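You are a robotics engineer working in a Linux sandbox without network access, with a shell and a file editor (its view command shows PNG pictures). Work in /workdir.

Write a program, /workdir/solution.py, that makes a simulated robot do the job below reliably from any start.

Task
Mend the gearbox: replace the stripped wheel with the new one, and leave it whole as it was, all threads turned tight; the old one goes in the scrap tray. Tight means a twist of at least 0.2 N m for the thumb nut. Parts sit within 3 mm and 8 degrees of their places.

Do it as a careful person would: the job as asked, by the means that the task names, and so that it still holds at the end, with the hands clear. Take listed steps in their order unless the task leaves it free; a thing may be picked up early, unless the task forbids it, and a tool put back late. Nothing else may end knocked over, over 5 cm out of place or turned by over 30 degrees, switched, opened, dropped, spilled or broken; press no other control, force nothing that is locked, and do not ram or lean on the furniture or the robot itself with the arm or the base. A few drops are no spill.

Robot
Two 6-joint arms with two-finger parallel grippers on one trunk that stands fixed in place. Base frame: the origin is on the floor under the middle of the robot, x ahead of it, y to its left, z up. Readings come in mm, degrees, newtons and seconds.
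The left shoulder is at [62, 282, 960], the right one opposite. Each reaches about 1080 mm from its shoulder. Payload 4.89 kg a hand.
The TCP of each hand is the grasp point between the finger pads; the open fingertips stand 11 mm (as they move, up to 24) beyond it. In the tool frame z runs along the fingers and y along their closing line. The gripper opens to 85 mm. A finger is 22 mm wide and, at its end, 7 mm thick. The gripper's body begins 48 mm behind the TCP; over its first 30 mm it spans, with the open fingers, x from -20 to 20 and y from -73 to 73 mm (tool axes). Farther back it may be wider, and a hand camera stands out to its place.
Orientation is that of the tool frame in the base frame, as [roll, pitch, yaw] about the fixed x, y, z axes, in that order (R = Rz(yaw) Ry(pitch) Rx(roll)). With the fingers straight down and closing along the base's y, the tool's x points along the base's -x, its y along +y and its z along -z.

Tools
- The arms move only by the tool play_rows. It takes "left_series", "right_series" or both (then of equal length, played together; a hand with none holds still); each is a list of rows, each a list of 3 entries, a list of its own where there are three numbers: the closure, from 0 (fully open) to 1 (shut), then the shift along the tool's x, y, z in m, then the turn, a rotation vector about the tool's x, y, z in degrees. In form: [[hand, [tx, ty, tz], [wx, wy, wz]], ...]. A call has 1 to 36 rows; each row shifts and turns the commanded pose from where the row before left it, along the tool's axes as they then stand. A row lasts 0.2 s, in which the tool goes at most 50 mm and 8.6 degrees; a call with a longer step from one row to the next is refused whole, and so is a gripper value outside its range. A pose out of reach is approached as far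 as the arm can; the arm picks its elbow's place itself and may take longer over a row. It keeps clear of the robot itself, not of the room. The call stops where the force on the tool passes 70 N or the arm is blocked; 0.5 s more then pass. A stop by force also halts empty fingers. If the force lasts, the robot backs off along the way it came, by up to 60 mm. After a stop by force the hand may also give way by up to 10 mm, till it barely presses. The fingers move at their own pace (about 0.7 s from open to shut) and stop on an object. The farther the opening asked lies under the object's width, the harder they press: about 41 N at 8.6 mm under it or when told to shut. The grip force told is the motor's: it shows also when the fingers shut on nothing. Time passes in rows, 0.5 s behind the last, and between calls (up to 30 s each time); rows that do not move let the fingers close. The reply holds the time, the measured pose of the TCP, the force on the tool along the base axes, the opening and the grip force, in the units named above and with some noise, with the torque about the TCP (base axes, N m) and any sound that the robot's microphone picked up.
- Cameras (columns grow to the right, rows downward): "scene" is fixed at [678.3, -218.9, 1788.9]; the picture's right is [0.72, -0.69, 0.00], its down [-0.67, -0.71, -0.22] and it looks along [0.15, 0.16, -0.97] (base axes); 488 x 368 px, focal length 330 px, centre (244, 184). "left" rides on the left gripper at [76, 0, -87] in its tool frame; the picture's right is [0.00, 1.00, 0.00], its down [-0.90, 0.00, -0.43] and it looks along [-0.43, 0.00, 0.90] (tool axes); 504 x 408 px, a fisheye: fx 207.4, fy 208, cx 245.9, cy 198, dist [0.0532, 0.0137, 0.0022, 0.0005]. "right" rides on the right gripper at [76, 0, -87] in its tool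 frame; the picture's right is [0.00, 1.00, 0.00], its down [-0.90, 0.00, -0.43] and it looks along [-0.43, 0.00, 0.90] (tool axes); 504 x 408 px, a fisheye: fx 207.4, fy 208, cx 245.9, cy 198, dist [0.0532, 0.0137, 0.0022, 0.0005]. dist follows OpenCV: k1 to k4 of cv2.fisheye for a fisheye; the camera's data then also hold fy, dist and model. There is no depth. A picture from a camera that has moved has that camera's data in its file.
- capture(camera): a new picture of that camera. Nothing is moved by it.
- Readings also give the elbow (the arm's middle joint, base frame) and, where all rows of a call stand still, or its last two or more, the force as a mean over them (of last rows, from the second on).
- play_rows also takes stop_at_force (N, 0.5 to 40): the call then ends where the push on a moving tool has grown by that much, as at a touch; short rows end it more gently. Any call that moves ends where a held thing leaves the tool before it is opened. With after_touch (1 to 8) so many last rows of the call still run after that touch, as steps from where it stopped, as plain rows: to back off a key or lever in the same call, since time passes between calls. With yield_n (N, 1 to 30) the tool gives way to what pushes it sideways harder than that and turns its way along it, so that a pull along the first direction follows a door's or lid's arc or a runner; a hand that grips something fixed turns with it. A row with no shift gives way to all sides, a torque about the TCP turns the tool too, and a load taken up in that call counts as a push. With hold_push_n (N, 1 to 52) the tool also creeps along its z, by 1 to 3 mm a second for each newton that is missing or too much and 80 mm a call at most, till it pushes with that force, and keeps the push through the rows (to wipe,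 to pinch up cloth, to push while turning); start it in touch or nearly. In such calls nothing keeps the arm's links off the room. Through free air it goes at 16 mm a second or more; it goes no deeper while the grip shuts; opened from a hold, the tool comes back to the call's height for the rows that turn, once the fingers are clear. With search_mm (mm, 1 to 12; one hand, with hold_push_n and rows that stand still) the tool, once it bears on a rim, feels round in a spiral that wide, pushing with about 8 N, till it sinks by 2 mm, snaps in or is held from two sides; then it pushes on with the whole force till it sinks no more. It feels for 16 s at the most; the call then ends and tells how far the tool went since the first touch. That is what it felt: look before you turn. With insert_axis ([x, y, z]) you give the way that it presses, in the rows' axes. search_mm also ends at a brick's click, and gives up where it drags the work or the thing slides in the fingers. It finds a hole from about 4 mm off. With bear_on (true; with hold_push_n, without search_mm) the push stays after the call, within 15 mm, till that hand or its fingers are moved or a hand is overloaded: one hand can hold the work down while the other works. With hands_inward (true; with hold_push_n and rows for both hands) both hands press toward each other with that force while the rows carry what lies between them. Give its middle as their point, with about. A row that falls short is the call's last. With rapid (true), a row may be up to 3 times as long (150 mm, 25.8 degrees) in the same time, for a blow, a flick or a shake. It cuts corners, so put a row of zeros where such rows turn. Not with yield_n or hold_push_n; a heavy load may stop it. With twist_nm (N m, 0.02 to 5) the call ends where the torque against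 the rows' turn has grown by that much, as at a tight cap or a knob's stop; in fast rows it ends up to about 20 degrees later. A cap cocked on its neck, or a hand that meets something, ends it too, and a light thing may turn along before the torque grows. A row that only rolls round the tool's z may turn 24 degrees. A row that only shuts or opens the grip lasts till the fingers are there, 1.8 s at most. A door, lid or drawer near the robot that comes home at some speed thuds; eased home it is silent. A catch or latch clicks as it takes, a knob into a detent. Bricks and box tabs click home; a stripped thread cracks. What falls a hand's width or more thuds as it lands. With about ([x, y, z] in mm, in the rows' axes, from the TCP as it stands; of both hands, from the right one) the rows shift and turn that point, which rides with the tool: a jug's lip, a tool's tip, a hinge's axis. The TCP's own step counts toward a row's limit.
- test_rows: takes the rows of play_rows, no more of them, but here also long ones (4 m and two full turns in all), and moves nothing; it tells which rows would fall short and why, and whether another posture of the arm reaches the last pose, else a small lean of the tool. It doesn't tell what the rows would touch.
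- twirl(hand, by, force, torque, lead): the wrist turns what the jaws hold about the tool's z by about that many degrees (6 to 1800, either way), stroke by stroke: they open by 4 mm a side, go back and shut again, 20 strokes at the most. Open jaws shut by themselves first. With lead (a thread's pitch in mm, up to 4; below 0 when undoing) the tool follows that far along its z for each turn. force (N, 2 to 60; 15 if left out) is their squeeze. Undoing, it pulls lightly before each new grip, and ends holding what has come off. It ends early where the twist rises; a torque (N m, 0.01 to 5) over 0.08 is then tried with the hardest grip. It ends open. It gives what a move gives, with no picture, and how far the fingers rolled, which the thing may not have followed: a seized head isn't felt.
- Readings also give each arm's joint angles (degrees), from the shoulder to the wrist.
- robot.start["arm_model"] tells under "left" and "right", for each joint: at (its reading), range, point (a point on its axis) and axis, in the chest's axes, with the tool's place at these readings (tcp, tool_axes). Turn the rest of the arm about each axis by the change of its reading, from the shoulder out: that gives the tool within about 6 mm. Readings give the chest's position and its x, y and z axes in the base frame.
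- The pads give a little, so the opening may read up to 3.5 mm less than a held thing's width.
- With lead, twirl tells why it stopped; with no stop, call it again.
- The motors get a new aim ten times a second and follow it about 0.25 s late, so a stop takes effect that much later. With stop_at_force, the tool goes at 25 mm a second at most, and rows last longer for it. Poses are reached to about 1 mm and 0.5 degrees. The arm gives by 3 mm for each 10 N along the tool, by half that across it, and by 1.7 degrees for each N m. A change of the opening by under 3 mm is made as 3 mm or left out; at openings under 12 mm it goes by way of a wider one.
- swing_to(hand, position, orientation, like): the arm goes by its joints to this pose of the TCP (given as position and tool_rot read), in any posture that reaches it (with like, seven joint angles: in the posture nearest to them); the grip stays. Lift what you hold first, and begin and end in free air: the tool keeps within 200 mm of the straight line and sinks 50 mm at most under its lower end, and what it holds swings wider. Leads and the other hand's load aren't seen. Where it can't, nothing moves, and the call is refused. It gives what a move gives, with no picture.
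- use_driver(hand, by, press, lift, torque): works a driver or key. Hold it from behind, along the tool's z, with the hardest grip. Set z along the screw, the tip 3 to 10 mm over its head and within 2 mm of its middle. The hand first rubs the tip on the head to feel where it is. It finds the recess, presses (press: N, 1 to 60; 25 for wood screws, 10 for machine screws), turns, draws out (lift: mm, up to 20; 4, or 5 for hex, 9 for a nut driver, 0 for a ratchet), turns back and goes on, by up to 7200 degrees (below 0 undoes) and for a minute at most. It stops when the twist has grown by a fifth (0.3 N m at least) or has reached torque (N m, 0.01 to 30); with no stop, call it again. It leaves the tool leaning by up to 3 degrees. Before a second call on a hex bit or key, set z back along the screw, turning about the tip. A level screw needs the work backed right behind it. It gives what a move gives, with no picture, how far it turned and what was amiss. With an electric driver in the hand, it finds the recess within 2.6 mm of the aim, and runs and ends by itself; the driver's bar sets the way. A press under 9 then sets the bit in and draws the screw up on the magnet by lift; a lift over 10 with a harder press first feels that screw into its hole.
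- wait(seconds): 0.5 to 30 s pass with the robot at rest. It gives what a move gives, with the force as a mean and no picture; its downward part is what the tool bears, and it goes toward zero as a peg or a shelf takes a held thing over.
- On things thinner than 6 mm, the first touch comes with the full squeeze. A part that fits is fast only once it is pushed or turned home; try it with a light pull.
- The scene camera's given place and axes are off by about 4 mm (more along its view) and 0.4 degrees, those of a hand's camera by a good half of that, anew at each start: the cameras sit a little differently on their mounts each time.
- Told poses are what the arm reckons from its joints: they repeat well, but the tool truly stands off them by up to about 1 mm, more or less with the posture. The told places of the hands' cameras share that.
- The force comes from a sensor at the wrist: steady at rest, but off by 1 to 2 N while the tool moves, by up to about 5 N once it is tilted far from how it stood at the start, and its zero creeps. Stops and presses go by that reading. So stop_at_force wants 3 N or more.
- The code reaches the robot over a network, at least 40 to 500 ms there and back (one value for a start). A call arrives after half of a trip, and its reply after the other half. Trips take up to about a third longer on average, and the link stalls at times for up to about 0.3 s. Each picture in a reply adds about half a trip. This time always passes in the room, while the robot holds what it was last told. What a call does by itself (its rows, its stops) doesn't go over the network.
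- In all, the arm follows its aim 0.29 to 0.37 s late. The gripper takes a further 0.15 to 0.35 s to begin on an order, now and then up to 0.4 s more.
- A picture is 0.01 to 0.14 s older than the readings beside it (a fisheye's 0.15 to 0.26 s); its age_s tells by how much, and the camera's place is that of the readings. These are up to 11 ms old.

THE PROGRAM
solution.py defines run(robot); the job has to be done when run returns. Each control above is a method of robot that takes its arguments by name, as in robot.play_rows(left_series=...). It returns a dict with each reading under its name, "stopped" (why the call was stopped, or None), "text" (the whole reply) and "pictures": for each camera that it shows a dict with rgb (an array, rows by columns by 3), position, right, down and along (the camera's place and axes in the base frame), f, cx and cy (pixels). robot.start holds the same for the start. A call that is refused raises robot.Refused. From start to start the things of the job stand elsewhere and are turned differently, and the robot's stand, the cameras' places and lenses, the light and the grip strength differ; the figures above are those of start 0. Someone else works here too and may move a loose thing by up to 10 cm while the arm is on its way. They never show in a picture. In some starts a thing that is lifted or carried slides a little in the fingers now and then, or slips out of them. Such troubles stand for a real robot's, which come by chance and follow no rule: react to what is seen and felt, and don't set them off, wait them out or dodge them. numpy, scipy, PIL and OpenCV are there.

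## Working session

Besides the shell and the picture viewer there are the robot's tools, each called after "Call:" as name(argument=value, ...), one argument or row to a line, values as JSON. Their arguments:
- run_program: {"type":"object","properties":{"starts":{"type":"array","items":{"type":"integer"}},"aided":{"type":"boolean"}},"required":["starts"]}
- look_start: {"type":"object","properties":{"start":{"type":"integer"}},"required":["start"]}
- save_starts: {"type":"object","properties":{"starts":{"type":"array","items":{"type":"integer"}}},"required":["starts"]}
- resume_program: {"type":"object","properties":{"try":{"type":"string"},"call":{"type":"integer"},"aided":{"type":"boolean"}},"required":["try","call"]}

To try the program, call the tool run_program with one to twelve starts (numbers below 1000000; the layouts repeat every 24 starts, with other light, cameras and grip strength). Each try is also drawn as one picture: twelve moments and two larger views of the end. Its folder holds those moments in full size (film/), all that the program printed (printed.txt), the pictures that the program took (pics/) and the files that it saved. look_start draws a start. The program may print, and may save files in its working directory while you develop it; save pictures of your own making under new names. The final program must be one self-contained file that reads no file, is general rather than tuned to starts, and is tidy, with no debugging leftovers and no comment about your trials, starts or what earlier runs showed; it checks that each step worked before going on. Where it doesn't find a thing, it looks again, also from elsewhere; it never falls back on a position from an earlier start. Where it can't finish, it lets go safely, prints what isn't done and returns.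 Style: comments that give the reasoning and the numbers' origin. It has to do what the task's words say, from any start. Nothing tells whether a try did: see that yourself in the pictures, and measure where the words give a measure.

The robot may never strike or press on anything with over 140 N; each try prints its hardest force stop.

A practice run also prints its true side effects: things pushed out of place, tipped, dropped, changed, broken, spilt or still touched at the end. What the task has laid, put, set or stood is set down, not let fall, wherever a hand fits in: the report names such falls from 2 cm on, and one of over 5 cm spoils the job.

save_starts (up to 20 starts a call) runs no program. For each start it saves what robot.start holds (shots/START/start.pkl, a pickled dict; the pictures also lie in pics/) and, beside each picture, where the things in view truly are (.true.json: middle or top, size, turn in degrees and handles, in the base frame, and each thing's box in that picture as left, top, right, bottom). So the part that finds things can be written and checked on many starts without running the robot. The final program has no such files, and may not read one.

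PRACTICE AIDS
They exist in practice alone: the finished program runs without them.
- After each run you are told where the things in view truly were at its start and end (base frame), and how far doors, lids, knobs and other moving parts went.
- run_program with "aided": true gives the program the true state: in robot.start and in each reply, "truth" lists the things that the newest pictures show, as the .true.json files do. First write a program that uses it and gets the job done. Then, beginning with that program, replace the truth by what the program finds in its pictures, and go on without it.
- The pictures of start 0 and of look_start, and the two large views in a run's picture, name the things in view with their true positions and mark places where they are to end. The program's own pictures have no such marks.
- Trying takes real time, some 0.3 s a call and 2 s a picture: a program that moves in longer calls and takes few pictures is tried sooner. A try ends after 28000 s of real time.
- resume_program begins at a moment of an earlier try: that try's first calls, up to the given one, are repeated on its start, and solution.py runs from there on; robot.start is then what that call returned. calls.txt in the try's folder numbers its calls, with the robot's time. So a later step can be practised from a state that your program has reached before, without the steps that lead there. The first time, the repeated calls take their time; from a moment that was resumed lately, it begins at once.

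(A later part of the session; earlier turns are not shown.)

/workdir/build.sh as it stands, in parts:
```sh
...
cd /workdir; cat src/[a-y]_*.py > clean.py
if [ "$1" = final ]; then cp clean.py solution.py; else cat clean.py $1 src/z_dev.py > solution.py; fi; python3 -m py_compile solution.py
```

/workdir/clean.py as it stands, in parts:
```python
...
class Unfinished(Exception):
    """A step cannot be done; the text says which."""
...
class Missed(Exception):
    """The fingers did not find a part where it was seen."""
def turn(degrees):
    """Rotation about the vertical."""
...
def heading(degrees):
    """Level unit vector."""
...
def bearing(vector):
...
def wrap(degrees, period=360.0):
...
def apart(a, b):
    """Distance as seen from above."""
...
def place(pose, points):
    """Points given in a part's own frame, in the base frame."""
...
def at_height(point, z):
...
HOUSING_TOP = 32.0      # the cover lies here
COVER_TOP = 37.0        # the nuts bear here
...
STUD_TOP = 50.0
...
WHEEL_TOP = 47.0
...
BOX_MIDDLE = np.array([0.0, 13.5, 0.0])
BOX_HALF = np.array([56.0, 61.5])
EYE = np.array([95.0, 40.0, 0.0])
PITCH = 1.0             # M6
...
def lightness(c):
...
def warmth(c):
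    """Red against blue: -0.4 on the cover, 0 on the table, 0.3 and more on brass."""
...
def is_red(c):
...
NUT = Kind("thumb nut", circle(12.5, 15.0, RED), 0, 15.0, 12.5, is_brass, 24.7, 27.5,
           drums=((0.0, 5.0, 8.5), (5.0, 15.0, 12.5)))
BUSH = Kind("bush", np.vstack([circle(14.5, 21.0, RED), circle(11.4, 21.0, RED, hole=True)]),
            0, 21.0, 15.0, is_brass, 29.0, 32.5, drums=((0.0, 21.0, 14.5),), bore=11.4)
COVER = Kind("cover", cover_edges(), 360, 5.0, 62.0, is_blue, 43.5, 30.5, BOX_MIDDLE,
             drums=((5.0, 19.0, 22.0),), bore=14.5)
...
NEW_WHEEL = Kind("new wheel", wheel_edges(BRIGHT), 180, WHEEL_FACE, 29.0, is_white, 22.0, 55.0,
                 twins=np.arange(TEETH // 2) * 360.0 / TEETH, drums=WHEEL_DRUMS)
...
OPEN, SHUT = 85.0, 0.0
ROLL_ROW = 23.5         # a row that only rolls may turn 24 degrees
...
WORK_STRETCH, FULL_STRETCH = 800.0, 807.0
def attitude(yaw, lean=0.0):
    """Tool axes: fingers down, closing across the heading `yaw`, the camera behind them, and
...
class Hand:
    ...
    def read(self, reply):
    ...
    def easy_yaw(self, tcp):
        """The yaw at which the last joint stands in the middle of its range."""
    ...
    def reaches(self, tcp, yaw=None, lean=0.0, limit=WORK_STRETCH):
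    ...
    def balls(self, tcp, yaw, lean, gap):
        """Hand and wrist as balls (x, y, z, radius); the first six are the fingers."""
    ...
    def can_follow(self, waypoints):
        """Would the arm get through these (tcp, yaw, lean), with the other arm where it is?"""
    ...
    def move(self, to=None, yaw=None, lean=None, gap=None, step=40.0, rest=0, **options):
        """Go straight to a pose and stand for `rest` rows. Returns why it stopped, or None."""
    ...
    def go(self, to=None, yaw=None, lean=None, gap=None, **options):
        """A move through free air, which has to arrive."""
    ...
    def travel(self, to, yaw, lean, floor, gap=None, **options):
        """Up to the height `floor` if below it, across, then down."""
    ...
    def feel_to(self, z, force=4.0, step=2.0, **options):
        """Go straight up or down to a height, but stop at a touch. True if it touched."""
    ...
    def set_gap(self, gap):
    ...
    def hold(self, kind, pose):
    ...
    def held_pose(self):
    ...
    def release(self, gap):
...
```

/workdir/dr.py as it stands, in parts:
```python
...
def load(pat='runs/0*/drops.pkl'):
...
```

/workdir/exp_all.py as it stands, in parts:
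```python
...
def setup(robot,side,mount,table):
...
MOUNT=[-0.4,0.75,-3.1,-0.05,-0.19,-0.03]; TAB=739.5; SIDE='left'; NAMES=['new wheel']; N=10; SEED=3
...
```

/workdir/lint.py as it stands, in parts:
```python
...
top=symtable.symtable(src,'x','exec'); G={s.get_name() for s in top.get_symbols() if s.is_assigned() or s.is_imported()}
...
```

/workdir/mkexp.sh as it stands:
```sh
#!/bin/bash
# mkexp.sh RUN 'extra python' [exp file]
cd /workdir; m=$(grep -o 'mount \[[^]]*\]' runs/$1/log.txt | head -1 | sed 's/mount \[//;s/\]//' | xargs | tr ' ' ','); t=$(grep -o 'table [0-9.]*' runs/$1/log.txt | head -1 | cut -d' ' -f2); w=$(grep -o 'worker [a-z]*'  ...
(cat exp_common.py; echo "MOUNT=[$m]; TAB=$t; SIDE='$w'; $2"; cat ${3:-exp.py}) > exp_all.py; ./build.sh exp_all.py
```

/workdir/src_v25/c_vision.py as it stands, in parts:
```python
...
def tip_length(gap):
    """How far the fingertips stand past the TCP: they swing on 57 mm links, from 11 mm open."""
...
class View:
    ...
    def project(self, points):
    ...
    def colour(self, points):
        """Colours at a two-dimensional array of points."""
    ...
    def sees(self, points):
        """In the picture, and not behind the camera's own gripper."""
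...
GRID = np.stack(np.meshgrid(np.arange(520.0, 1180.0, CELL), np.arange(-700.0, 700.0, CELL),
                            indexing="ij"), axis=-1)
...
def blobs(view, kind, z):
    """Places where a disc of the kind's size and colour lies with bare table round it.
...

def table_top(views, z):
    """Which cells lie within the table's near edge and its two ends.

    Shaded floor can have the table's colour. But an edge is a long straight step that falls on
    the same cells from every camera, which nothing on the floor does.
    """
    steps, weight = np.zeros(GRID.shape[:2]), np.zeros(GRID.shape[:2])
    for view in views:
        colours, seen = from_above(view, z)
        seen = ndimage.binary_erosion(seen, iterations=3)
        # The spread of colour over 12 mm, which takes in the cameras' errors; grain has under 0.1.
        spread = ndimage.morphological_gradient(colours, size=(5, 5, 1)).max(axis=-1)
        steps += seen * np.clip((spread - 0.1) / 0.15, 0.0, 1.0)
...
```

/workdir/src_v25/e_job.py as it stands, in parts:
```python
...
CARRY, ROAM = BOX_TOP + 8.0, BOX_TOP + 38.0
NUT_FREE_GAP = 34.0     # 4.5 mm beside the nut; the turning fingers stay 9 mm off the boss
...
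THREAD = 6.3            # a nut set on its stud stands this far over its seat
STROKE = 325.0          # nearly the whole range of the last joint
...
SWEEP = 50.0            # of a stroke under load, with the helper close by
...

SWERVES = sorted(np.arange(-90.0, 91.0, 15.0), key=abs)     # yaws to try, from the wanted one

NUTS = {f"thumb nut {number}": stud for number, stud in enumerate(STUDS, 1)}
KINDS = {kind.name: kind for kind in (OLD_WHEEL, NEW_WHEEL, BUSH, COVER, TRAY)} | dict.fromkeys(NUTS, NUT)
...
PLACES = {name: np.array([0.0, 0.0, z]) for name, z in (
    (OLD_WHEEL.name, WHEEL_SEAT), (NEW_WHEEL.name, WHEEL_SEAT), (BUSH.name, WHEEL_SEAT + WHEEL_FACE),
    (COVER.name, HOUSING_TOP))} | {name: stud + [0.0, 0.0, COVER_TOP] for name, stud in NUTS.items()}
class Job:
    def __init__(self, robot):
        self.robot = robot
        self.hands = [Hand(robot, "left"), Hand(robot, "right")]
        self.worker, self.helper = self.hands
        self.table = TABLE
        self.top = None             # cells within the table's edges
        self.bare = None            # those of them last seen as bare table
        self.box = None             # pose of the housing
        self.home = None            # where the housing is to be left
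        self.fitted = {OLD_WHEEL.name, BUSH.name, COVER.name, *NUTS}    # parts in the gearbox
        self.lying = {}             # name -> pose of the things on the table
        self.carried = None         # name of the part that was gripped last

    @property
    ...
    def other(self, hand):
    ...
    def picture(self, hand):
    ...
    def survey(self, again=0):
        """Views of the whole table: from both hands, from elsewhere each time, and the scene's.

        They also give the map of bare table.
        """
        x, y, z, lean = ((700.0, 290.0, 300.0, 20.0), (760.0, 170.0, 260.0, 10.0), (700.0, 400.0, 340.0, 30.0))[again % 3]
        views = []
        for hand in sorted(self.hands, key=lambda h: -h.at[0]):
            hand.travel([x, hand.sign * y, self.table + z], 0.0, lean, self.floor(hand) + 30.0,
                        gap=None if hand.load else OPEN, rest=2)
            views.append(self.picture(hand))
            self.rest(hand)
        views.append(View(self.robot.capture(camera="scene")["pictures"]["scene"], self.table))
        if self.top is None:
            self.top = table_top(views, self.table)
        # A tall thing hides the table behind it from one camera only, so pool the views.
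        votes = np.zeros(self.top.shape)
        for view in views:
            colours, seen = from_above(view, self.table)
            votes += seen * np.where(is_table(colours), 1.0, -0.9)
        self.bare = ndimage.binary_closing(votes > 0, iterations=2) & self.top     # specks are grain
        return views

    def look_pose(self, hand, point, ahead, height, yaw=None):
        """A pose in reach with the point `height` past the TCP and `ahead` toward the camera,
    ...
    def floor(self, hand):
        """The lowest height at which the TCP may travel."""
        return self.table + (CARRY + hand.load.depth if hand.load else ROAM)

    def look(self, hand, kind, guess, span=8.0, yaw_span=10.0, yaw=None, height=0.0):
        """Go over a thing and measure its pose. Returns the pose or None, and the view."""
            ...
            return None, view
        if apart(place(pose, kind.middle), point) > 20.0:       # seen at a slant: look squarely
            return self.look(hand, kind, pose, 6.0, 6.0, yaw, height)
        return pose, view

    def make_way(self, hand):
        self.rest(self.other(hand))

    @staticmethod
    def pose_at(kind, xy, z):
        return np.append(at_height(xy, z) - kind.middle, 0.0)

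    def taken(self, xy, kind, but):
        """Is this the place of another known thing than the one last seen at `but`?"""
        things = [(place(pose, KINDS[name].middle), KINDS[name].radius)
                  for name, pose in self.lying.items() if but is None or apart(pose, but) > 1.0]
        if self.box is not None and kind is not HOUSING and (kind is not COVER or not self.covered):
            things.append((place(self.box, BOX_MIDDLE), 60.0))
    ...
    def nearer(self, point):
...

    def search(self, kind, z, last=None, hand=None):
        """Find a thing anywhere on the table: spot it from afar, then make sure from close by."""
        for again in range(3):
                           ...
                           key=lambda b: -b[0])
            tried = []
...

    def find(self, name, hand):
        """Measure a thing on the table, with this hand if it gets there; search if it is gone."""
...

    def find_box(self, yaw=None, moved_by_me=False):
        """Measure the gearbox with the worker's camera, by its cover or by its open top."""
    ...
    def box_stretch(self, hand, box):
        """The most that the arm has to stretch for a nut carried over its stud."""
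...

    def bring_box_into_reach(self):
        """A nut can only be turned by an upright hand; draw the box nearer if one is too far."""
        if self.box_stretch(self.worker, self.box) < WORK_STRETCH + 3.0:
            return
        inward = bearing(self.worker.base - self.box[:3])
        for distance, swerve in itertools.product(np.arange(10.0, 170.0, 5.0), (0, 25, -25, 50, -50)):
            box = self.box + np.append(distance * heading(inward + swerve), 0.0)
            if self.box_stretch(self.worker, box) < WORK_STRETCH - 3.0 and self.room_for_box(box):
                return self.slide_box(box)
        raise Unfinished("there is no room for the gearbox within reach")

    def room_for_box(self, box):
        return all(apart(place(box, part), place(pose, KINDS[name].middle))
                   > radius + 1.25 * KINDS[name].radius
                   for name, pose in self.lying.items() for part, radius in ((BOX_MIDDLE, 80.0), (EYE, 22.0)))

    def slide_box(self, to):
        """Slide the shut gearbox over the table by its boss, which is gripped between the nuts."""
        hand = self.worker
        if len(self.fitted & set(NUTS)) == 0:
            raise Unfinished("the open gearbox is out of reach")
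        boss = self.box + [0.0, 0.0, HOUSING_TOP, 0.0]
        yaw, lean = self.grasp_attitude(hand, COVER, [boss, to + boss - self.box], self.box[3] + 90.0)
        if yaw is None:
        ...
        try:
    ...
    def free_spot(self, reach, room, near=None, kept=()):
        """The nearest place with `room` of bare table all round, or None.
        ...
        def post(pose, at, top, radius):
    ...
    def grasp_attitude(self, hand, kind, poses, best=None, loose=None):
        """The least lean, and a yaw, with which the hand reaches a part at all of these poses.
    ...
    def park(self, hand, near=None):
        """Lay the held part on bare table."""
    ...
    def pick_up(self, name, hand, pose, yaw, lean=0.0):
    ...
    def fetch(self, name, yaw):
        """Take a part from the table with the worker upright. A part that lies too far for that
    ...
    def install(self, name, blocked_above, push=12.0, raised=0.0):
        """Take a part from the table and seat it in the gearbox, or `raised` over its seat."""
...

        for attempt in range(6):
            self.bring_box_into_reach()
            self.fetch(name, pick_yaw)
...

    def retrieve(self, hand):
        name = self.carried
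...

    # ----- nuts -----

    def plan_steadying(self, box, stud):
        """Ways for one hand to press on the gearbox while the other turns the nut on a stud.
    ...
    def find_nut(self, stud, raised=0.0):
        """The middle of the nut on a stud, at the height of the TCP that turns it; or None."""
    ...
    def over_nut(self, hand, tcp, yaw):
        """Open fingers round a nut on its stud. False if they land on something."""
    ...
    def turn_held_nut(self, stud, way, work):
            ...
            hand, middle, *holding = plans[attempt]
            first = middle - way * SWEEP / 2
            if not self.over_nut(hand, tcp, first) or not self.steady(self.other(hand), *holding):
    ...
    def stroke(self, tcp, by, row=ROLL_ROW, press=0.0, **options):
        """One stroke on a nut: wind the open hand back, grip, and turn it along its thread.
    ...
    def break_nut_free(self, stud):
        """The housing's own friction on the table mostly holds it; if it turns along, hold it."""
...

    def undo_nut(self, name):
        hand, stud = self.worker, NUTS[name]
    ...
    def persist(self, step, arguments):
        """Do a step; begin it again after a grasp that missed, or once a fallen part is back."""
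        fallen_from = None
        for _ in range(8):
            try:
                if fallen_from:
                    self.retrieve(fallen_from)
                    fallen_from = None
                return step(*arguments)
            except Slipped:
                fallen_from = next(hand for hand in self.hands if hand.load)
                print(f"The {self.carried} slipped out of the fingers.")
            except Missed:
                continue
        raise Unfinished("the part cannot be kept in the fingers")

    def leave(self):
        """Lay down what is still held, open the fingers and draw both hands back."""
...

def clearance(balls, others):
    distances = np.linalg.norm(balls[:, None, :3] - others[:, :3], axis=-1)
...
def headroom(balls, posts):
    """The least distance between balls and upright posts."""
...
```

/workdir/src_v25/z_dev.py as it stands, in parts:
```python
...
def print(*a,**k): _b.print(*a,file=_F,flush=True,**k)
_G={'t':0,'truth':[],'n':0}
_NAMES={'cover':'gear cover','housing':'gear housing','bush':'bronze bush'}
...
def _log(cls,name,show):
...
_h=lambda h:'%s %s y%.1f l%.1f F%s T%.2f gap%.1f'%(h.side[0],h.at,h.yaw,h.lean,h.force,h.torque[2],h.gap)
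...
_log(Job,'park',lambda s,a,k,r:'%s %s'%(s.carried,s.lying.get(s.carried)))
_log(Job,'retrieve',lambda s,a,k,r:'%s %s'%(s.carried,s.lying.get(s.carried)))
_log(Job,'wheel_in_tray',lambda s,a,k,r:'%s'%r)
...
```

```bash
cd /workdir && python3 - <<'E'
p='src/c_vision.py'; s=open(p).read()
s=s.replace("\n\n\n\ndef table_top","\n\n\ndef table_top")
s=s.rstrip('\n')+'''


# ----- a part that has fallen, and may lie anyhow on anything -----

def tipped(yaw, tilt):
    """Axes of a part whose top leans toward the heading `yaw`."""
    return turn(yaw) @ Rotation.from_euler("y", tilt, degrees=True).as_matrix()


def own_colour(kind, colours):
    """How surely a colour is the kind's own, from 0 to 1.

    Brass has a warmth of 0.65. The stripped wheel, at 0.27, counts neither for nor against it.
    """
    if kind.colour is is_brass:
        return np.clip((warmth(colours) - 0.1) / 0.35, 0.0, 1.0) * ~is_red(colours)
    return kind.colour(colours).astype(float)


def agreed_spots(views, near, size, sureness):
    """Points within 160 mm of a point on the table that show the same from every camera, the
    surest first. `sureness` gives 0 to 1 for a view and points; `size` is a thing's radius."""
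    step = size / 4.0
    across, up = np.arange(-160.0, 161.0, step), np.arange(4.0, 95.0, step)
    points = near + np.stack(np.meshgrid(across, across, up, indexing="ij"), axis=-1)
    rows = points.reshape(len(across), -1, 3)
    seen = np.array([view.sees(rows) for view in views])
    votes = np.array([sureness(view, rows) for view in views])
    share = (votes * seen).sum(axis=0) / np.maximum(seen.sum(axis=0), 2.5)
    share = ndimage.gaussian_filter(share.reshape(points.shape[:3]) ** 3, 2.0, mode="nearest")
    peaks = (share == ndimage.maximum_filter(share, 9)) & (share > 0.08)
    return points[peaks][np.argsort(-share[peaks])]


def inside_outline(kind, origin, axes, eyes, rays):
    """How far inside a part's outline each ray passes; below 0 if it misses."""
    eyes, rays = (eyes - origin) @ axes, rays @ axes

    def crossing(z):
        return eyes[:, :2] + rays[:, :2] * (z - eyes[:, 2:]) / (rays[:, 2:] + 1e-9)

    depths = [(BOX_HALF - abs(crossing(2.5) - BOX_MIDDLE[:2])).min(axis=1)] if kind is COVER else []
    for low, high, radius in kind.drums:
        start = crossing(low)
        run = crossing(high) - start
        share = np.clip(-(start * run).sum(axis=1) / ((run * run).sum(axis=1) + 1e-9), 0.0, 1.0)
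        depths.append(radius - np.hypot(*(start + share[:, None] * run).T))
    depth = np.max(depths, axis=0)
    if kind.bore:
        widest = np.maximum(*(np.hypot(*crossing(z).T) for z in (0.0, kind.drums[-1][1])))
        depth = np.minimum(depth, widest - kind.bore)
    return depth


def lowest(kind, origin, axis):
    """The height of a round part's lowest point."""
    slope = np.hypot(axis[0], axis[1])
    return origin[2] + min(z * axis[2] - drum[2] * slope for drum in kind.drums for z in drum[:2])


def fit_outline(views, kind, spot, starts, table):
    """Lay a part's outline over its colour in several views, trying each of the axes `starts`.

    Returns the share of the outline that is filled, the part's origin and its axis.
    """
    half = 1.5 * kind.radius + 12.0
    patch = np.dstack(np.meshgrid(*[np.linspace(-half, half, 40)] * 2))
    samples = []
    for view in views:
        points = spot + patch @ np.linalg.svd([spot - view.at])[2][1:]      # square to the ray
        colours, seen = own_colour(kind, view.colour(points)), view.sees(points)
        samples.append((np.tile(view.at, (seen.sum(), 1)), points[seen] - view.at, colours[seen]))
    eyes, rays, colours = map(np.concatenate, zip(*samples))
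    middle = kind.middle + [0.0, 0.0, kind.drums[-1][1] / 2]

    def pose(values, start):
        axes = Rotation.from_rotvec(values[3:] / kind.radius).as_matrix() @ start
        return spot + values[:3] - axes @ middle, axes

    def outline(origin, axes, blur):
        return 0.5 + 0.5 * np.tanh(inside_outline(kind, origin, axes, eyes, rays) / blur)

    def residuals(values, start, blur):
        origin, axes = pose(values, start)
        # A nut looks much the same upside down, but one of the two would then sink into the table.
        sunk = max(table - lowest(kind, origin, axes[:, 2]), 0.0)
        return np.concatenate([outline(origin, axes, blur) - colours, 0.02 * values, [1.5 * sunk]])

    fits = []
    for start in starts:
        values = np.zeros(6)
        for blur in (half / 12.0, half / 30.0):
            result = least_squares(residuals, values, args=(start, blur), ftol=1e-3, max_nfev=15)
            values = result.x
        fits.append((result.cost, *pose(values, start)))
    _, origin, axes = min(fits, key=lambda f: f[0])
    inside = outline(origin, axes, half / 30.0)
    return (inside * colours).sum() / max(inside.sum(), 100.0), origin, axes


def square_hole(view, points):
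    """How much the picture at these points looks like the dark hole in a white wheel's end."""
    light = np.minimum(lightness(view.image), 2.5)
    # From 200 mm the hole is 11 px wide; closing over 15 px fills it, but not the wider shadows.
    filled = cv2.morphologyEx(light, cv2.MORPH_CLOSE, cv2.getStructuringElement(cv2.MORPH_ELLIPSE, (19, 19)))
    dark = cv2.morphologyEx((filled - light) * (filled > 1.55), cv2.MORPH_OPEN, np.ones((5, 5), np.uint8))
    u, v = (c.astype(np.float32) for c in view.project(points))
    return cv2.remap(np.clip(dark / 0.6, 0.0, 1.0), u, v, cv2.INTER_LINEAR)
'''
open(p,'w').write(s)

p='src/e_job.py'; s=open(p).read()
def rep(a,b,n=1):
    global s
    assert s.count(a)>=1,a
    s=s.replace(a,b) if n==0 else s.replace(a,b,n)
def between(a,b,new):
    global s
    i=s.index(a); j=s.index(b,i); s=s[:i]+new+s[j:]
rep('''SWERVES = ''','''HEAP = 32.0             # how far over the gearbox's top a fallen part may stand
LEANS = (0.0, 15.0, -15.0, 35.0, -30.0, -45.0)      # past these the camera or the wrist nears the table
SWERVES = ''')
rep('''        self.carried = None         # name of the part that was gripped last
''','''        self.raised = dict.fromkeys(NUTS, 0.0)      # how far over its seat each nut is on its stud
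        self.carried = None         # name of the part that was gripped last
        self.fallen = None          # if that part has slipped: about where it is
''')
rep('''        return self.table + (CARRY + hand.load.depth if hand.load else ROAM)
''','''        heap = 0.0 if self.fallen is None else HEAP
        return self.table + heap + (CARRY + hand.load.depth if hand.load else ROAM)
''')
rep('''        x, y, z, lean = ((700.0, 290.0, 300.0, 20.0), (760.0, 170.0, 260.0, 10.0), (700.0, 400.0, 340.0, 30.0))[again % 3]
''','''        x, y, z, lean = ((700.0, 290.0, 300.0, 20.0), (760.0, 170.0, 260.0, 10.0),
                         (700.0, 400.0, 340.0, 30.0))[again % 3]
''')
between('    def search(self','    def find(self','''    def sightings(self, kind, z, last=None):
        """Yields the likeliest places of a thing that was at `last`, from up to three surveys."""
        for again in range(3):
            spots = [b for view in self.survey(again) for b in blobs(view, kind, z)]
            tried = []
            for _, xy in sorted(spots, key=lambda b: -b[0]):
                if len(tried) < 4 and not self.taken(xy, kind, last) and all(apart(xy, t) > 25.0 for t in tried):
                    tried.append(xy)
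                    yield xy

    def search(self, kind, z, last=None, hand=None):
        """Find a thing anywhere on the table: spot it from afar, then make sure from close by."""
        for xy in self.sightings(kind, z, last):
            for looker in ([hand] if hand else []) + [self.nearer(xy)]:
                pose, view = self.look(looker, kind, self.pose_at(kind, xy, z), 14.0, 180.0, height=kind.stand_off)
                if pose is not None:
                    return pose
                if view is not None:
                    break
        raise Unfinished(f"the {kind.name} is nowhere to be seen")

''')
between('    def bring_box_into_reach','    def slide_box','''    def bring_box_into_reach(self):
        """A nut can only be turned by an upright hand; draw the box nearer if one is too far."""
        if self.box_stretch(self.worker, self.box) > WORK_STRETCH + 3.0:
            self.draw_box_nearer(10.0, lambda box: True)

    def draw_box_nearer(self, least, suits):
        """Slide the gearbox by `least` or more, to the nearest pose within reach that suits."""
        inward = bearing(self.worker.base - self.box[:3])
        for spin, distance, swerve in itertools.product((0.0, 40.0, -40.0), np.arange(least, 170.0, least / 2),
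                                                        (0.0, 25.0, -25.0, 50.0, -50.0)):
            box = self.box + np.append(distance * heading(inward + swerve), spin)
            if (self.box_stretch(self.worker, box) < WORK_STRETCH - 3.0 and self.room_for_box(box)
                    and self.room_for_box((self.box + box) / 2) and suits(box)):
                return self.slide_box(box)
        raise Unfinished("there is no room for the gearbox where the hands can work on it")

    def room_for_box(self, box):
        on_table = self.top[np.linalg.norm(GRID - place(box, BOX_MIDDLE)[:2], axis=-1) < 65.0].all()
        return on_table and all(
            apart(place(box, part), place(pose, KINDS[name].middle)) > radius + 1.25 * KINDS[name].radius
            for name, pose in self.lying.items() for part, radius in ((BOX_MIDDLE, 80.0), (EYE, 22.0)))

''')
between('    def retrieve(self','    # ----- nuts','''    # ----- a part that has fallen -----

    def views_round(self, hand, point, kind):
        """Views of a point from both sides, from the robot and from above, blind where known
        things have the kind's colour."""
        alike = [(place(self.box, PLACES[name]), KINDS[name]) for name in self.fitted]
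        alike += [(pose[:3], KINDS[name]) for name, pose in self.lying.items()]
        discs = [(at + [0.0, 0.0, z], other.radius + 2.0) for at, other in alike if other in (NUT, BUSH)
                 for z in (2.0, other.face / 2, other.face)]
        if kind is NEW_WHEEL:
            discs = [(post[:3], post[3] + 3.0) for post in self.posts(None) if apart(post, self.box) < 110.0]
        self.make_way(hand)
        easy, views = hand.easy_yaw(point), []
        for ahead, aside in ((20.0, 140.0), (-60.0, 0.0), (20.0, -140.0), (70.0, 0.0)):
            where = self.look_pose(hand, point + aside * heading(easy + 90.0), ahead, 100.0, easy)
            if where is not None:
                hand.travel(*where, self.floor(hand), gap=OPEN, rest=2)
                views.append(self.picture(hand))
                views[-1].hidden += discs
        return views

    def make_out(self, views, kind, near):
        """A fallen part's origin and axes in these views, or None."""
        starts = [tipped(yaw, tilt) for tilt, count in ((0, 1), (45, 5), (90, 8), (135, 5), (180, 1))
                  for yaw in np.arange(count) * 360.0 / count]
        if kind is COVER:       # it is too wide to turn over, or far round, in so short a fall
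            starts = [turn(self.fallen[3] + by) for by in (0.0, 30.0, -30.0)]
        spots = agreed_spots(views, near, min(kind.radius, 30.0),
                             lambda view, points: own_colour(kind, view.colour(points)))
        fits = [fit_outline(views, kind, spot, starts, self.table) for spot in spots[:3]]
        filled, *pose = max(fits, key=lambda f: f[0], default=(0.0,))
        if filled > 0.6:
            return pose
        if kind is NEW_WHEEL:   # it is as white as the housing; on that, go by the hole in its end
            for view in views:
                view.hidden.clear()
            for spot in agreed_spots(views, place(self.box, BOX_MIDDLE), 10.0, square_hole):
                if apart(spot, self.box) < 90.0 and spot[2] > self.table + HOUSING_TOP + 4.0:
                    return spot - [0.0, 0.0, WHEEL_TOP], np.eye(3)
        return None

    def trace(self, kind):
        """Find the fallen part. Returns the hand that has seen it, and the part's origin and axes."""
        for xy in itertools.chain([self.fallen, self.box], self.sightings(kind, self.table)):
            near = at_height(xy, self.table)
            for _ in range(3):
                reached = self.worker.reaches(at_height(near, self.table + ROAM + HEAP), None, 15.0)
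                hand = self.worker if reached else self.nearer(near)
                views = self.views_round(hand, near, kind)
                pose = self.make_out(views, kind, near) if len(views) > 1 else None
                if pose is None:
                    break
                if apart(pose[0], near) < 45.0:
                    return hand, *pose
                near = at_height(pose[0], self.table)       # seen from one side only: go round it
        raise Unfinished(f"the fallen {kind.name} is nowhere to be seen")

    def fallen_grips(self, hand, kind, origin, axis):
        """Ways to grip a part across its axis, the best first: (tcp, yaw, lean, width, skew).

        The skew is how much farther back than the hand the part's top leans.
        """
        posts, easy = self.posts(None), hand.easy_yaw(origin)
        ways = []
        yaws = np.arange(0.0, 360.0, 30.0 if abs(axis[2]) > 0.97 else 180.0) + bearing(axis)
        for (low, high, radius), yaw, lean in itertools.product(kind.drums, easy + wrap(yaws - easy), LEANS):
            skew = wrap(np.degrees(np.arctan2(-axis @ heading(yaw), axis[2])) - lean, 180.0 if kind is BUSH else 360.0)
            # A narrow stretch can only be had from its own end.
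            if radius < kind.radius - 3.0 and (high - low < 8.0 or abs(wrap(skew + 180.0 * (low == 0))) > 35.0):
                continue
            tcp = self.pinch(origin + axis * (low + high) / 2, yaw, lean, 2 * radius)
            if hand.reaches(at_height(tcp, self.floor(hand) + 20.0), yaw, lean) and upright_enough(yaw, lean):
                room = headroom(hand.balls(tcp, yaw, lean, 2 * radius + 12.0), posts)
                # Laying it down at another lean rights it by the difference; 10 degrees are worth 1 mm of room.
                left = min(abs(skew + other) for other in LEANS)
                score = min(room, 0.0) - (left + 0.2 * abs(lean) + 0.02 * abs(yaw - easy)) / 10.0
                ways.append((score, tcp, yaw, lean, 2 * radius, skew))
        return [way[1:] for way in sorted(ways, key=lambda way: -way[0])]

    def pinch(self, point, yaw, lean, width):
        """The TCP that has a point 4 mm inside the fingertips, near their low corner, and that
        corner 1.5 mm or more over the table."""
        axes, tip = attitude(yaw, lean), tip_length(width)
        tcp = point - axes @ [8.0 * np.sin(np.radians(lean)), 0.0, tip - 4.0]
        corner = tcp + axes @ [11.0 * np.sign(lean), 0.0, tip]
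        return tcp + [0.0, 0.0, max(self.table + 1.5 - corner[2], 0.0)]

    def pinch_up(self, hand, kind, origin, tcp, yaw, lean, width):
        """Grip a fallen part and lift it. False if the fingers do not get hold of it."""
        over = tcp + [0.0, 0.0, 35.0]
        if not hand.can_follow([(at_height(tcp, self.floor(hand)), yaw, lean), (tcp, yaw, lean)]):
            return False
        hand.travel(over, yaw, lean, self.floor(hand), gap=width + 14.0)
        if hand.feel_to(tcp[2], step=3.0):
            hand.move(hand.at + [0.0, 0.0, 1.5])
        if hand.at[2] < tcp[2] + 12.0:
            hand.set_gap(SHUT)
        if abs(hand.gap - width) < 4.0:
            hand.hold(kind, np.append(origin, self.fallen[3]))
            if not hand.feel_to(hand.at[2] + 30.0, force=9.0, step=3.0, yield_n=2.0):
                return True
            hand.feel_to(tcp[2])
        hand.release(width + 14.0)
        hand.go(at_height(hand.at, self.floor(hand)), step=20.0)
        return False

    def lay_righted(self, hand, skew):
        """Lay the held part on bare table as nearly upright as the hand can lean. Returns where."""
        kind, posts = hand.load, self.posts(None)
        middle = hand.grip[0] + hand.axes.T @ turn(hand.held_pose()[3]) @ kind.middle
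        for lean, spare in itertools.product(sorted(LEANS, key=lambda lean: abs(skew + lean)), (50.0, 25.0, 0.0)):
            spot = self.free_spot([(hand, 0.0)], kind.room + spare, hand.at)
            # Leaning sideways costs no reach, and leaves the part lying well for the next grip.
            for yaw in (90.0, -90.0, 60.0, -60.0, 120.0, -120.0, 0.0) if spot is not None else ():
                tcp = self.pinch(spot + [0.0, 0.0, 8.0], yaw, lean, hand.gap)
                tcp -= at_height(attitude(yaw, lean) @ middle, 0.0) * (kind is COVER)
                high = at_height(tcp, self.floor(hand))
                if not (upright_enough(yaw, lean) and hand.reaches(high, yaw, lean)
                        and headroom(hand.balls(tcp, yaw, lean, hand.gap + 14.0), posts) > 0.0
                        and hand.can_follow([(high, yaw, lean), (tcp, yaw, lean)])):
                    continue
                hand.go(at_height(hand.aim_at, max(high[2], hand.aim_at[2])))
                hand.level_lean = lean
                hand.go(high, yaw)
                force = 6.0 if kind is COVER else 4.0
                if not hand.feel_to(tcp[2] + 40.0, force, step=5.0) and hand.feel_to(tcp[2] - 10.0, force):
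                    hand.release(hand.gap + 14.0)
                    hand.go(at_height(hand.at, self.floor(hand)), step=20.0)
                    return np.append(spot, hand.held_pose()[3])
                hand.go(high)
        raise Unfinished(f"there is no free place for the {kind.name}")

    def retrieve(self):
        """Get the part that has slipped to lie flat and right side up on the table again."""
        name, kind, misses = self.carried, KINDS[self.carried], 0
        for _ in range(10):
            hand, origin, axes = self.trace(kind)
            axis, middle = axes[:, 2], origin + axes @ kind.middle
            self.fallen = np.append(origin, bearing(axes[:, 0]) if kind is COVER else 0.0)
            upright = (abs(axis[2]) if kind is BUSH else axis[2]) > 0.9
            low = lowest(kind, origin, axis) - self.table
            threaded = [nut for nut, stud in NUTS.items() if kind is NUT and nut not in self.fitted and upright
                        and apart(origin, place(self.box, stud)) < 5.0 and low < STUD_TOP - 1.0]
            if threaded:        # the nuts are all alike, so it now counts as that stud's own
                if threaded[0] != name:
                    self.lying[name] = self.lying.pop(threaded[0])
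                self.fitted.add(threaded[0])
                self.raised[threaded[0]], self.fallen = THREAD, None
                return self.undo_nut(threaded[0])
            if upright and low < 7.0 and not self.taken(middle, kind, None):
                self.lying[name], self.fallen = self.pose_at(kind, middle, self.table), None
                return None
            ways = self.fallen_grips(hand, kind, origin, axis)
            if not ways:
                break
            *grip, skew = ways[2 * misses % len(ways)]
            if self.pinch_up(hand, kind, origin, *grip):
                self.fallen, misses = self.lay_righted(hand, skew), 0
            else:
                misses += 1
        raise Unfinished(f"the fallen {kind.name} cannot be picked up")

''')
between('        for attempt in range(6):\n            tcp = self.find_nut(stud)','            first = middle - way','''        tried = 0
        for _ in range(9):
            tcp = self.find_nut(stud)
            if tcp is None:
                continue
            plans = self.plan_steadying(self.box, stud)
            if tried >= min(len(plans), 3):
                # The arms are in each other's way; nearer the robot they have more ways to stand.
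                self.draw_box_nearer(30.0, lambda box: len(self.plan_steadying(box, stud)) > 1)
                tried = 0
                continue
            hand, middle, *holding = plans[tried]
            tried += 1
''')
between('    def undo_nut(self','    @staticmethod\n    def tighten','''    def reach_nut(self, name, way):
        """Bring the worker's open fingers round a loose nut on its stud, wound back for a stroke
        that raises (way 1) or lowers (-1) the yaw. Returns the TCP for that nut when seated."""
        up = [0.0, 0.0, min(self.raised[name], THREAD)]
        tcp = self.find_nut(NUTS[name], up[2])
        if tcp is None or not self.over_nut(self.worker, tcp, self.worker.easy_yaw(tcp) - way * STROKE / 2):
            raise Missed(name)
        return tcp - up

    def undo_nut(self, name):
        hand = self.worker
        if name not in self.fitted:
            return
        if self.raised[name] == 0.0:
            self.break_nut_free(NUTS[name])
            self.raised[name] = PITCH * SWEEP / 360.0
        seated = self.reach_nut(name, 1)
        binds = self.raised[name] >= THREAD
        for _ in range(14):
            tcp = seated + [0.0, 0.0, min(self.raised[name], THREAD)]
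            if binds:       # a nut that has dropped on the thread's start has to go on a little first
                self.stroke(tcp, -120.0, twist_nm=0.12)
            turned, binds, free = self.stroke(tcp, STROKE, twist_nm=0.12)      # less than turns the housing
            self.raised[name] += PITCH * turned / 360.0
            if binds:
                hand.set_gap(NUT_FREE_GAP)
                seated = self.reach_nut(name, -1)
            elif self.raised[name] > THREAD - 0.5 and self.lift_nut(name, free):
                return self.park(hand)
        raise Unfinished("a nut does not come off its stud")

    def lift_nut(self, name, free):
        """Pull by 1.8 mm: a nut still on its thread holds the arm back with about 5 N against the
        force `free`. If this one does not, lift it off."""
        hand, start = self.worker, self.worker.aim_at
        hand.move(start + [0.0, 0.0, 1.8], rest=3)
        if free - hand.force[2] < 1.8:
            hand.hold(NUT, np.append(hand.at - [0.0, 0.0, NUT.depth], 0.0))
            self.carried = name
            self.fitted.discard(name)
            hand.set_gap(SHUT)
            if not hand.feel_to(hand.at[2] + 10.0):
                return True
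            hand.load = None
            self.fitted.add(name)
        hand.move(start)
        return False

    def run_down_nut(self, name):
        """Set a nut on its stud and spin it down until it bears on the cover."""
        hand = self.worker
        if name in self.fitted:
            seated = self.reach_nut(name, -1)
        else:
            pose = self.install(name, STUD_TOP - COVER_TOP - THREAD, 8.0, THREAD)
            seated, self.raised[name] = at_height(pose, self.table + COVER_TOP + NUT.depth), THREAD
        stops = 0
        while self.raised[name] > -4.0 * PITCH and stops < 4:
            tcp = seated + [0.0, 0.0, max(self.raised[name], 1.0)]
            # 0.08 N m is well under what turns the housing; near the end go slower, as the stop comes late.
            row = 12.0 if self.raised[name] < 1.5 * PITCH else ROLL_ROW
            turned, stopped, _ = self.stroke(tcp, -STROKE, row, press=0.8, twist_nm=0.08)
            self.raised[name] -= PITCH * turned / 360.0
            stops += stopped
            if stopped and self.raised[name] < 0.7 * PITCH:
                hand.set_gap(NUT_FREE_GAP)
                return
        hand.set_gap(NUT_FREE_GAP)
        raise Unfinished("a nut does not run down its stud")

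''')
rep("up = [0.0, 0.0, min(self.raised[name], THREAD)]","up = [0.0, 0.0, np.clip(self.raised[name], 0.0, THREAD)]")
between('        fallen_from = None\n        for _ in range(8):','        raise Unfinished("the part cannot be kept','''        for _ in range(8):
            try:
                if self.fallen is not None:
                    self.retrieve()
                return step(*arguments)
            except Slipped:
                print(f"The {self.carried} slipped out of the fingers.")
                hand = next(hand for hand in self.hands if hand.load)
                self.fallen, hand.load = hand.held_pose(), None
            except Missed:
                continue
''')
rep('''def clearance(balls''','''def upright_enough(yaw, lean):
    """The wrist may lean toward the robot or sideways, but not away, where the leaflet stands."""
    return attitude(yaw, lean)[0, 2] > -0.4


def clearance(balls''')
open(p,'w').write(s)

p='src/z_dev.py'; s=open(p).read()
rep("_log(Job,'retrieve',","""_log(Job,'pinch_up',lambda s,a,k,r:'%s tcp %s yaw %.0f lean %.0f w %.0f %s'%(r,*a[3:],_h(a[0])))
_log(Job,'lay_righted',lambda s,a,k,r:'skew %.0f %s %s'%(a[1],r,_h(a[0])))
import pickle as _pk
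_REC=[]
_mo=Job.make_out
def _m(s,views,kind,near):
    hid=[list(v.hidden) for v in views]; r=_mo(s,views,kind,near)
    T=[x for x in _G['truth'] if x['name']==_NAMES.get(kind.name,kind.name) and 'centre' in x]
    c=None if r is None else r[0]+r[1]@(kind.middle+[0,0,kind.drums[-1][1]/2])
    T=sorted(T,key=lambda x:apart(x['centre'],near if c is None else c))
    print('  OUT %.0f #%d'%(_G['t'],_G['n']),kind.name,len(views),'none' if r is None else 'tilt %.0f az %.0f low %.1f'%(np.degrees(np.arccos(r[1][2,2])),bearing(r[1][:,2]),lowest(kind,r[0],r[1][:,2])-s.table),T and (T[0]['centre'],T[0]['tilt'],None if c is None else c-T[0]['centre']))
    _REC.append(dict(kind=kind.name,near=near,table=s.table,box=s.box,fallen=s.fallen,truth=T,views=[dict(pic=v.lens,at=v.tool[0],axes=v.tool[1],gap=v.tool[2],mount=s.worker.mount*v.calibrated,hidden=h) for v,h in zip(views,hid)])); _pk.dump(_REC,open('outs.pkl','wb'))
    return r
Job.make_out=_m
_log(Job,'retrieve',""")
open(p,'w').write(s)
E
./build.sh && python3 lint.py
cat > exp.py <<'E'
def drops(robot,job,names,n,seed):
    h=job.worker; R=_rnd.Random(seed)
    for name in names:
        kind=KINDS[name]
        for i in range(n):
            def drop():
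                if name in job.fitted and kind is NUT: job.undo_nut(name)
                if name in job.fitted:
                    job.find_box(); pose=job.box+np.append(PLACES[name],0.0); job.pick_up(name,h,pose,*job.grasp_attitude(h,kind,[pose],pose[3] if kind is COVER else None))
                else: job.fetch(name,lambda p:p[3] if kind is COVER else h.easy_yaw(p[:3]))
            try:
                job.persist(drop,())
                r=R.choice(RADII); at=place(job.box,PLACES[name]*[1,1,0])+r*heading(R.uniform(0,360))
                if kind is NUT and r>5: at=place(job.box,BOX_MIDDLE)+r*heading(R.uniform(0,360))
                h.travel(at_height(at,job.floor(h)+10),None,0.0,job.floor(h)+10); h.go(at_height(at,job.floor(h))); job.fallen=h.held_pose(); h.release(kind.width+20); h.set_gap(SHUT)
                job.fallen[:2]+=R.uniform(0,60)*heading(R.uniform(0,360))[:2]; t=_G['t']
                print('DROP',name,r,at); job.persist(lambda:None,()); print('GOT',name,'%.0f s'%(_G['t']-t))
                job.find_box(moved_by_me=True)
            except Unfinished as e:
                print('FAIL',name,repr(e)); job.fallen=None
                if h.load: h.release(60)
                break
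def run(robot):
    job=setup(robot,SIDE,MOUNT,TAB); drops(robot,job,NAMES,N,SEED); job.leave()
E
./mkexp.sh 020_start14 "NAMES=['thumb nut 1','thumb nut 2']; N=4; SEED=1; RADII=[0,15,30,40,50,60,70]"; python3 lint.py
```

```text
unused tooth in wheel_edges
unused kind in fit_mount
unused reach in fit_mount
unused sureness in agreed_spots
unused rows in agreed_spots
unused but in taken
unused z in sightings
unused box in lambda
unused starts in make_out
unused middle in plan_steadying
unused tcp in loosen
unused first in loosen
unused loose in scrap_old_wheel
no attr set()
never used set()
long []
unused tooth in wheel_edges
unused kind in fit_mount
unused reach in fit_mount
unused sureness in agreed_spots
unused rows in agreed_spots
unused but in taken
unused z in sightings
unused box in lambda
unused starts in make_out
unused middle in plan_steadying
unused tcp in loosen
unused first in loosen
unused loose in scrap_old_wheel
no attr set()
never used set()
long []
```

Call:
resume_program(
  try="runs/020_start14",
  call=130,
  aided=true,
)

```text
start 14: the program ran to its end; ended at 1490 s after 667 calls; force stops 0; side effects: none; picture: runs/026_start14/film.png
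truly, at the start (base frame, mm): gear housing middle [798.0, 62.0, 765.0], turned -98.0 degrees; worm shaft middle [820.0, 29.0, 758.0], turned -98.0 degrees; new wheel middle [908.0, 180.0, 763.0], turned -75.0 degrees; bronze bush middle [784.0, 64.0, 777.0], turned -98.0 degrees; gear cover middle [798.0, 62.0, 781.0], turned -98.0 degrees; thumb nut middle [755.0, 112.0, 784.0], turned -98.0 degrees; thumb nut middle [743.0, 25.0, 784.0], turned -98.0 degrees; thumb nut middle [847.0, 55.0, 784.0], turned -98.0 degrees; stripped wheel middle [784.0, 64.0, 766.0], turned -98.0 degrees; scrap tray top [747.0, -177.0, 744.0], turned -90.0 degrees; scrap tray middle [747.0, -177.0, 755.0], turned -90.0 degrees
truly, at the end (base frame, mm): gear housing middle [797.0, 61.0, 765.0], turned -98.0 degrees; worm shaft middle [820.0, 29.0, 758.0], turned -98.0 degrees; new wheel middle [908.0, 180.0, 763.0], turned -75.0 degrees; bronze bush middle [784.0, 63.0, 777.0], turned -98.0 degrees; gear cover middle [797.0, 61.0, 781.0], turned -98.0 degrees; thumb nut middle [777.0, 203.0, 747.0], turned 43.0 degrees; thumb nut middle [775.0, 228.0, 747.0], turned -117.0 degrees; thumb nut middle [846.0, 55.0, 784.0], turned -98.0 degrees; stripped wheel middle [784.0, 63.0, 766.0], turned -98.0 degrees; scrap tray top [748.0, -180.0, 744.0], turned -90.0 degrees
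```

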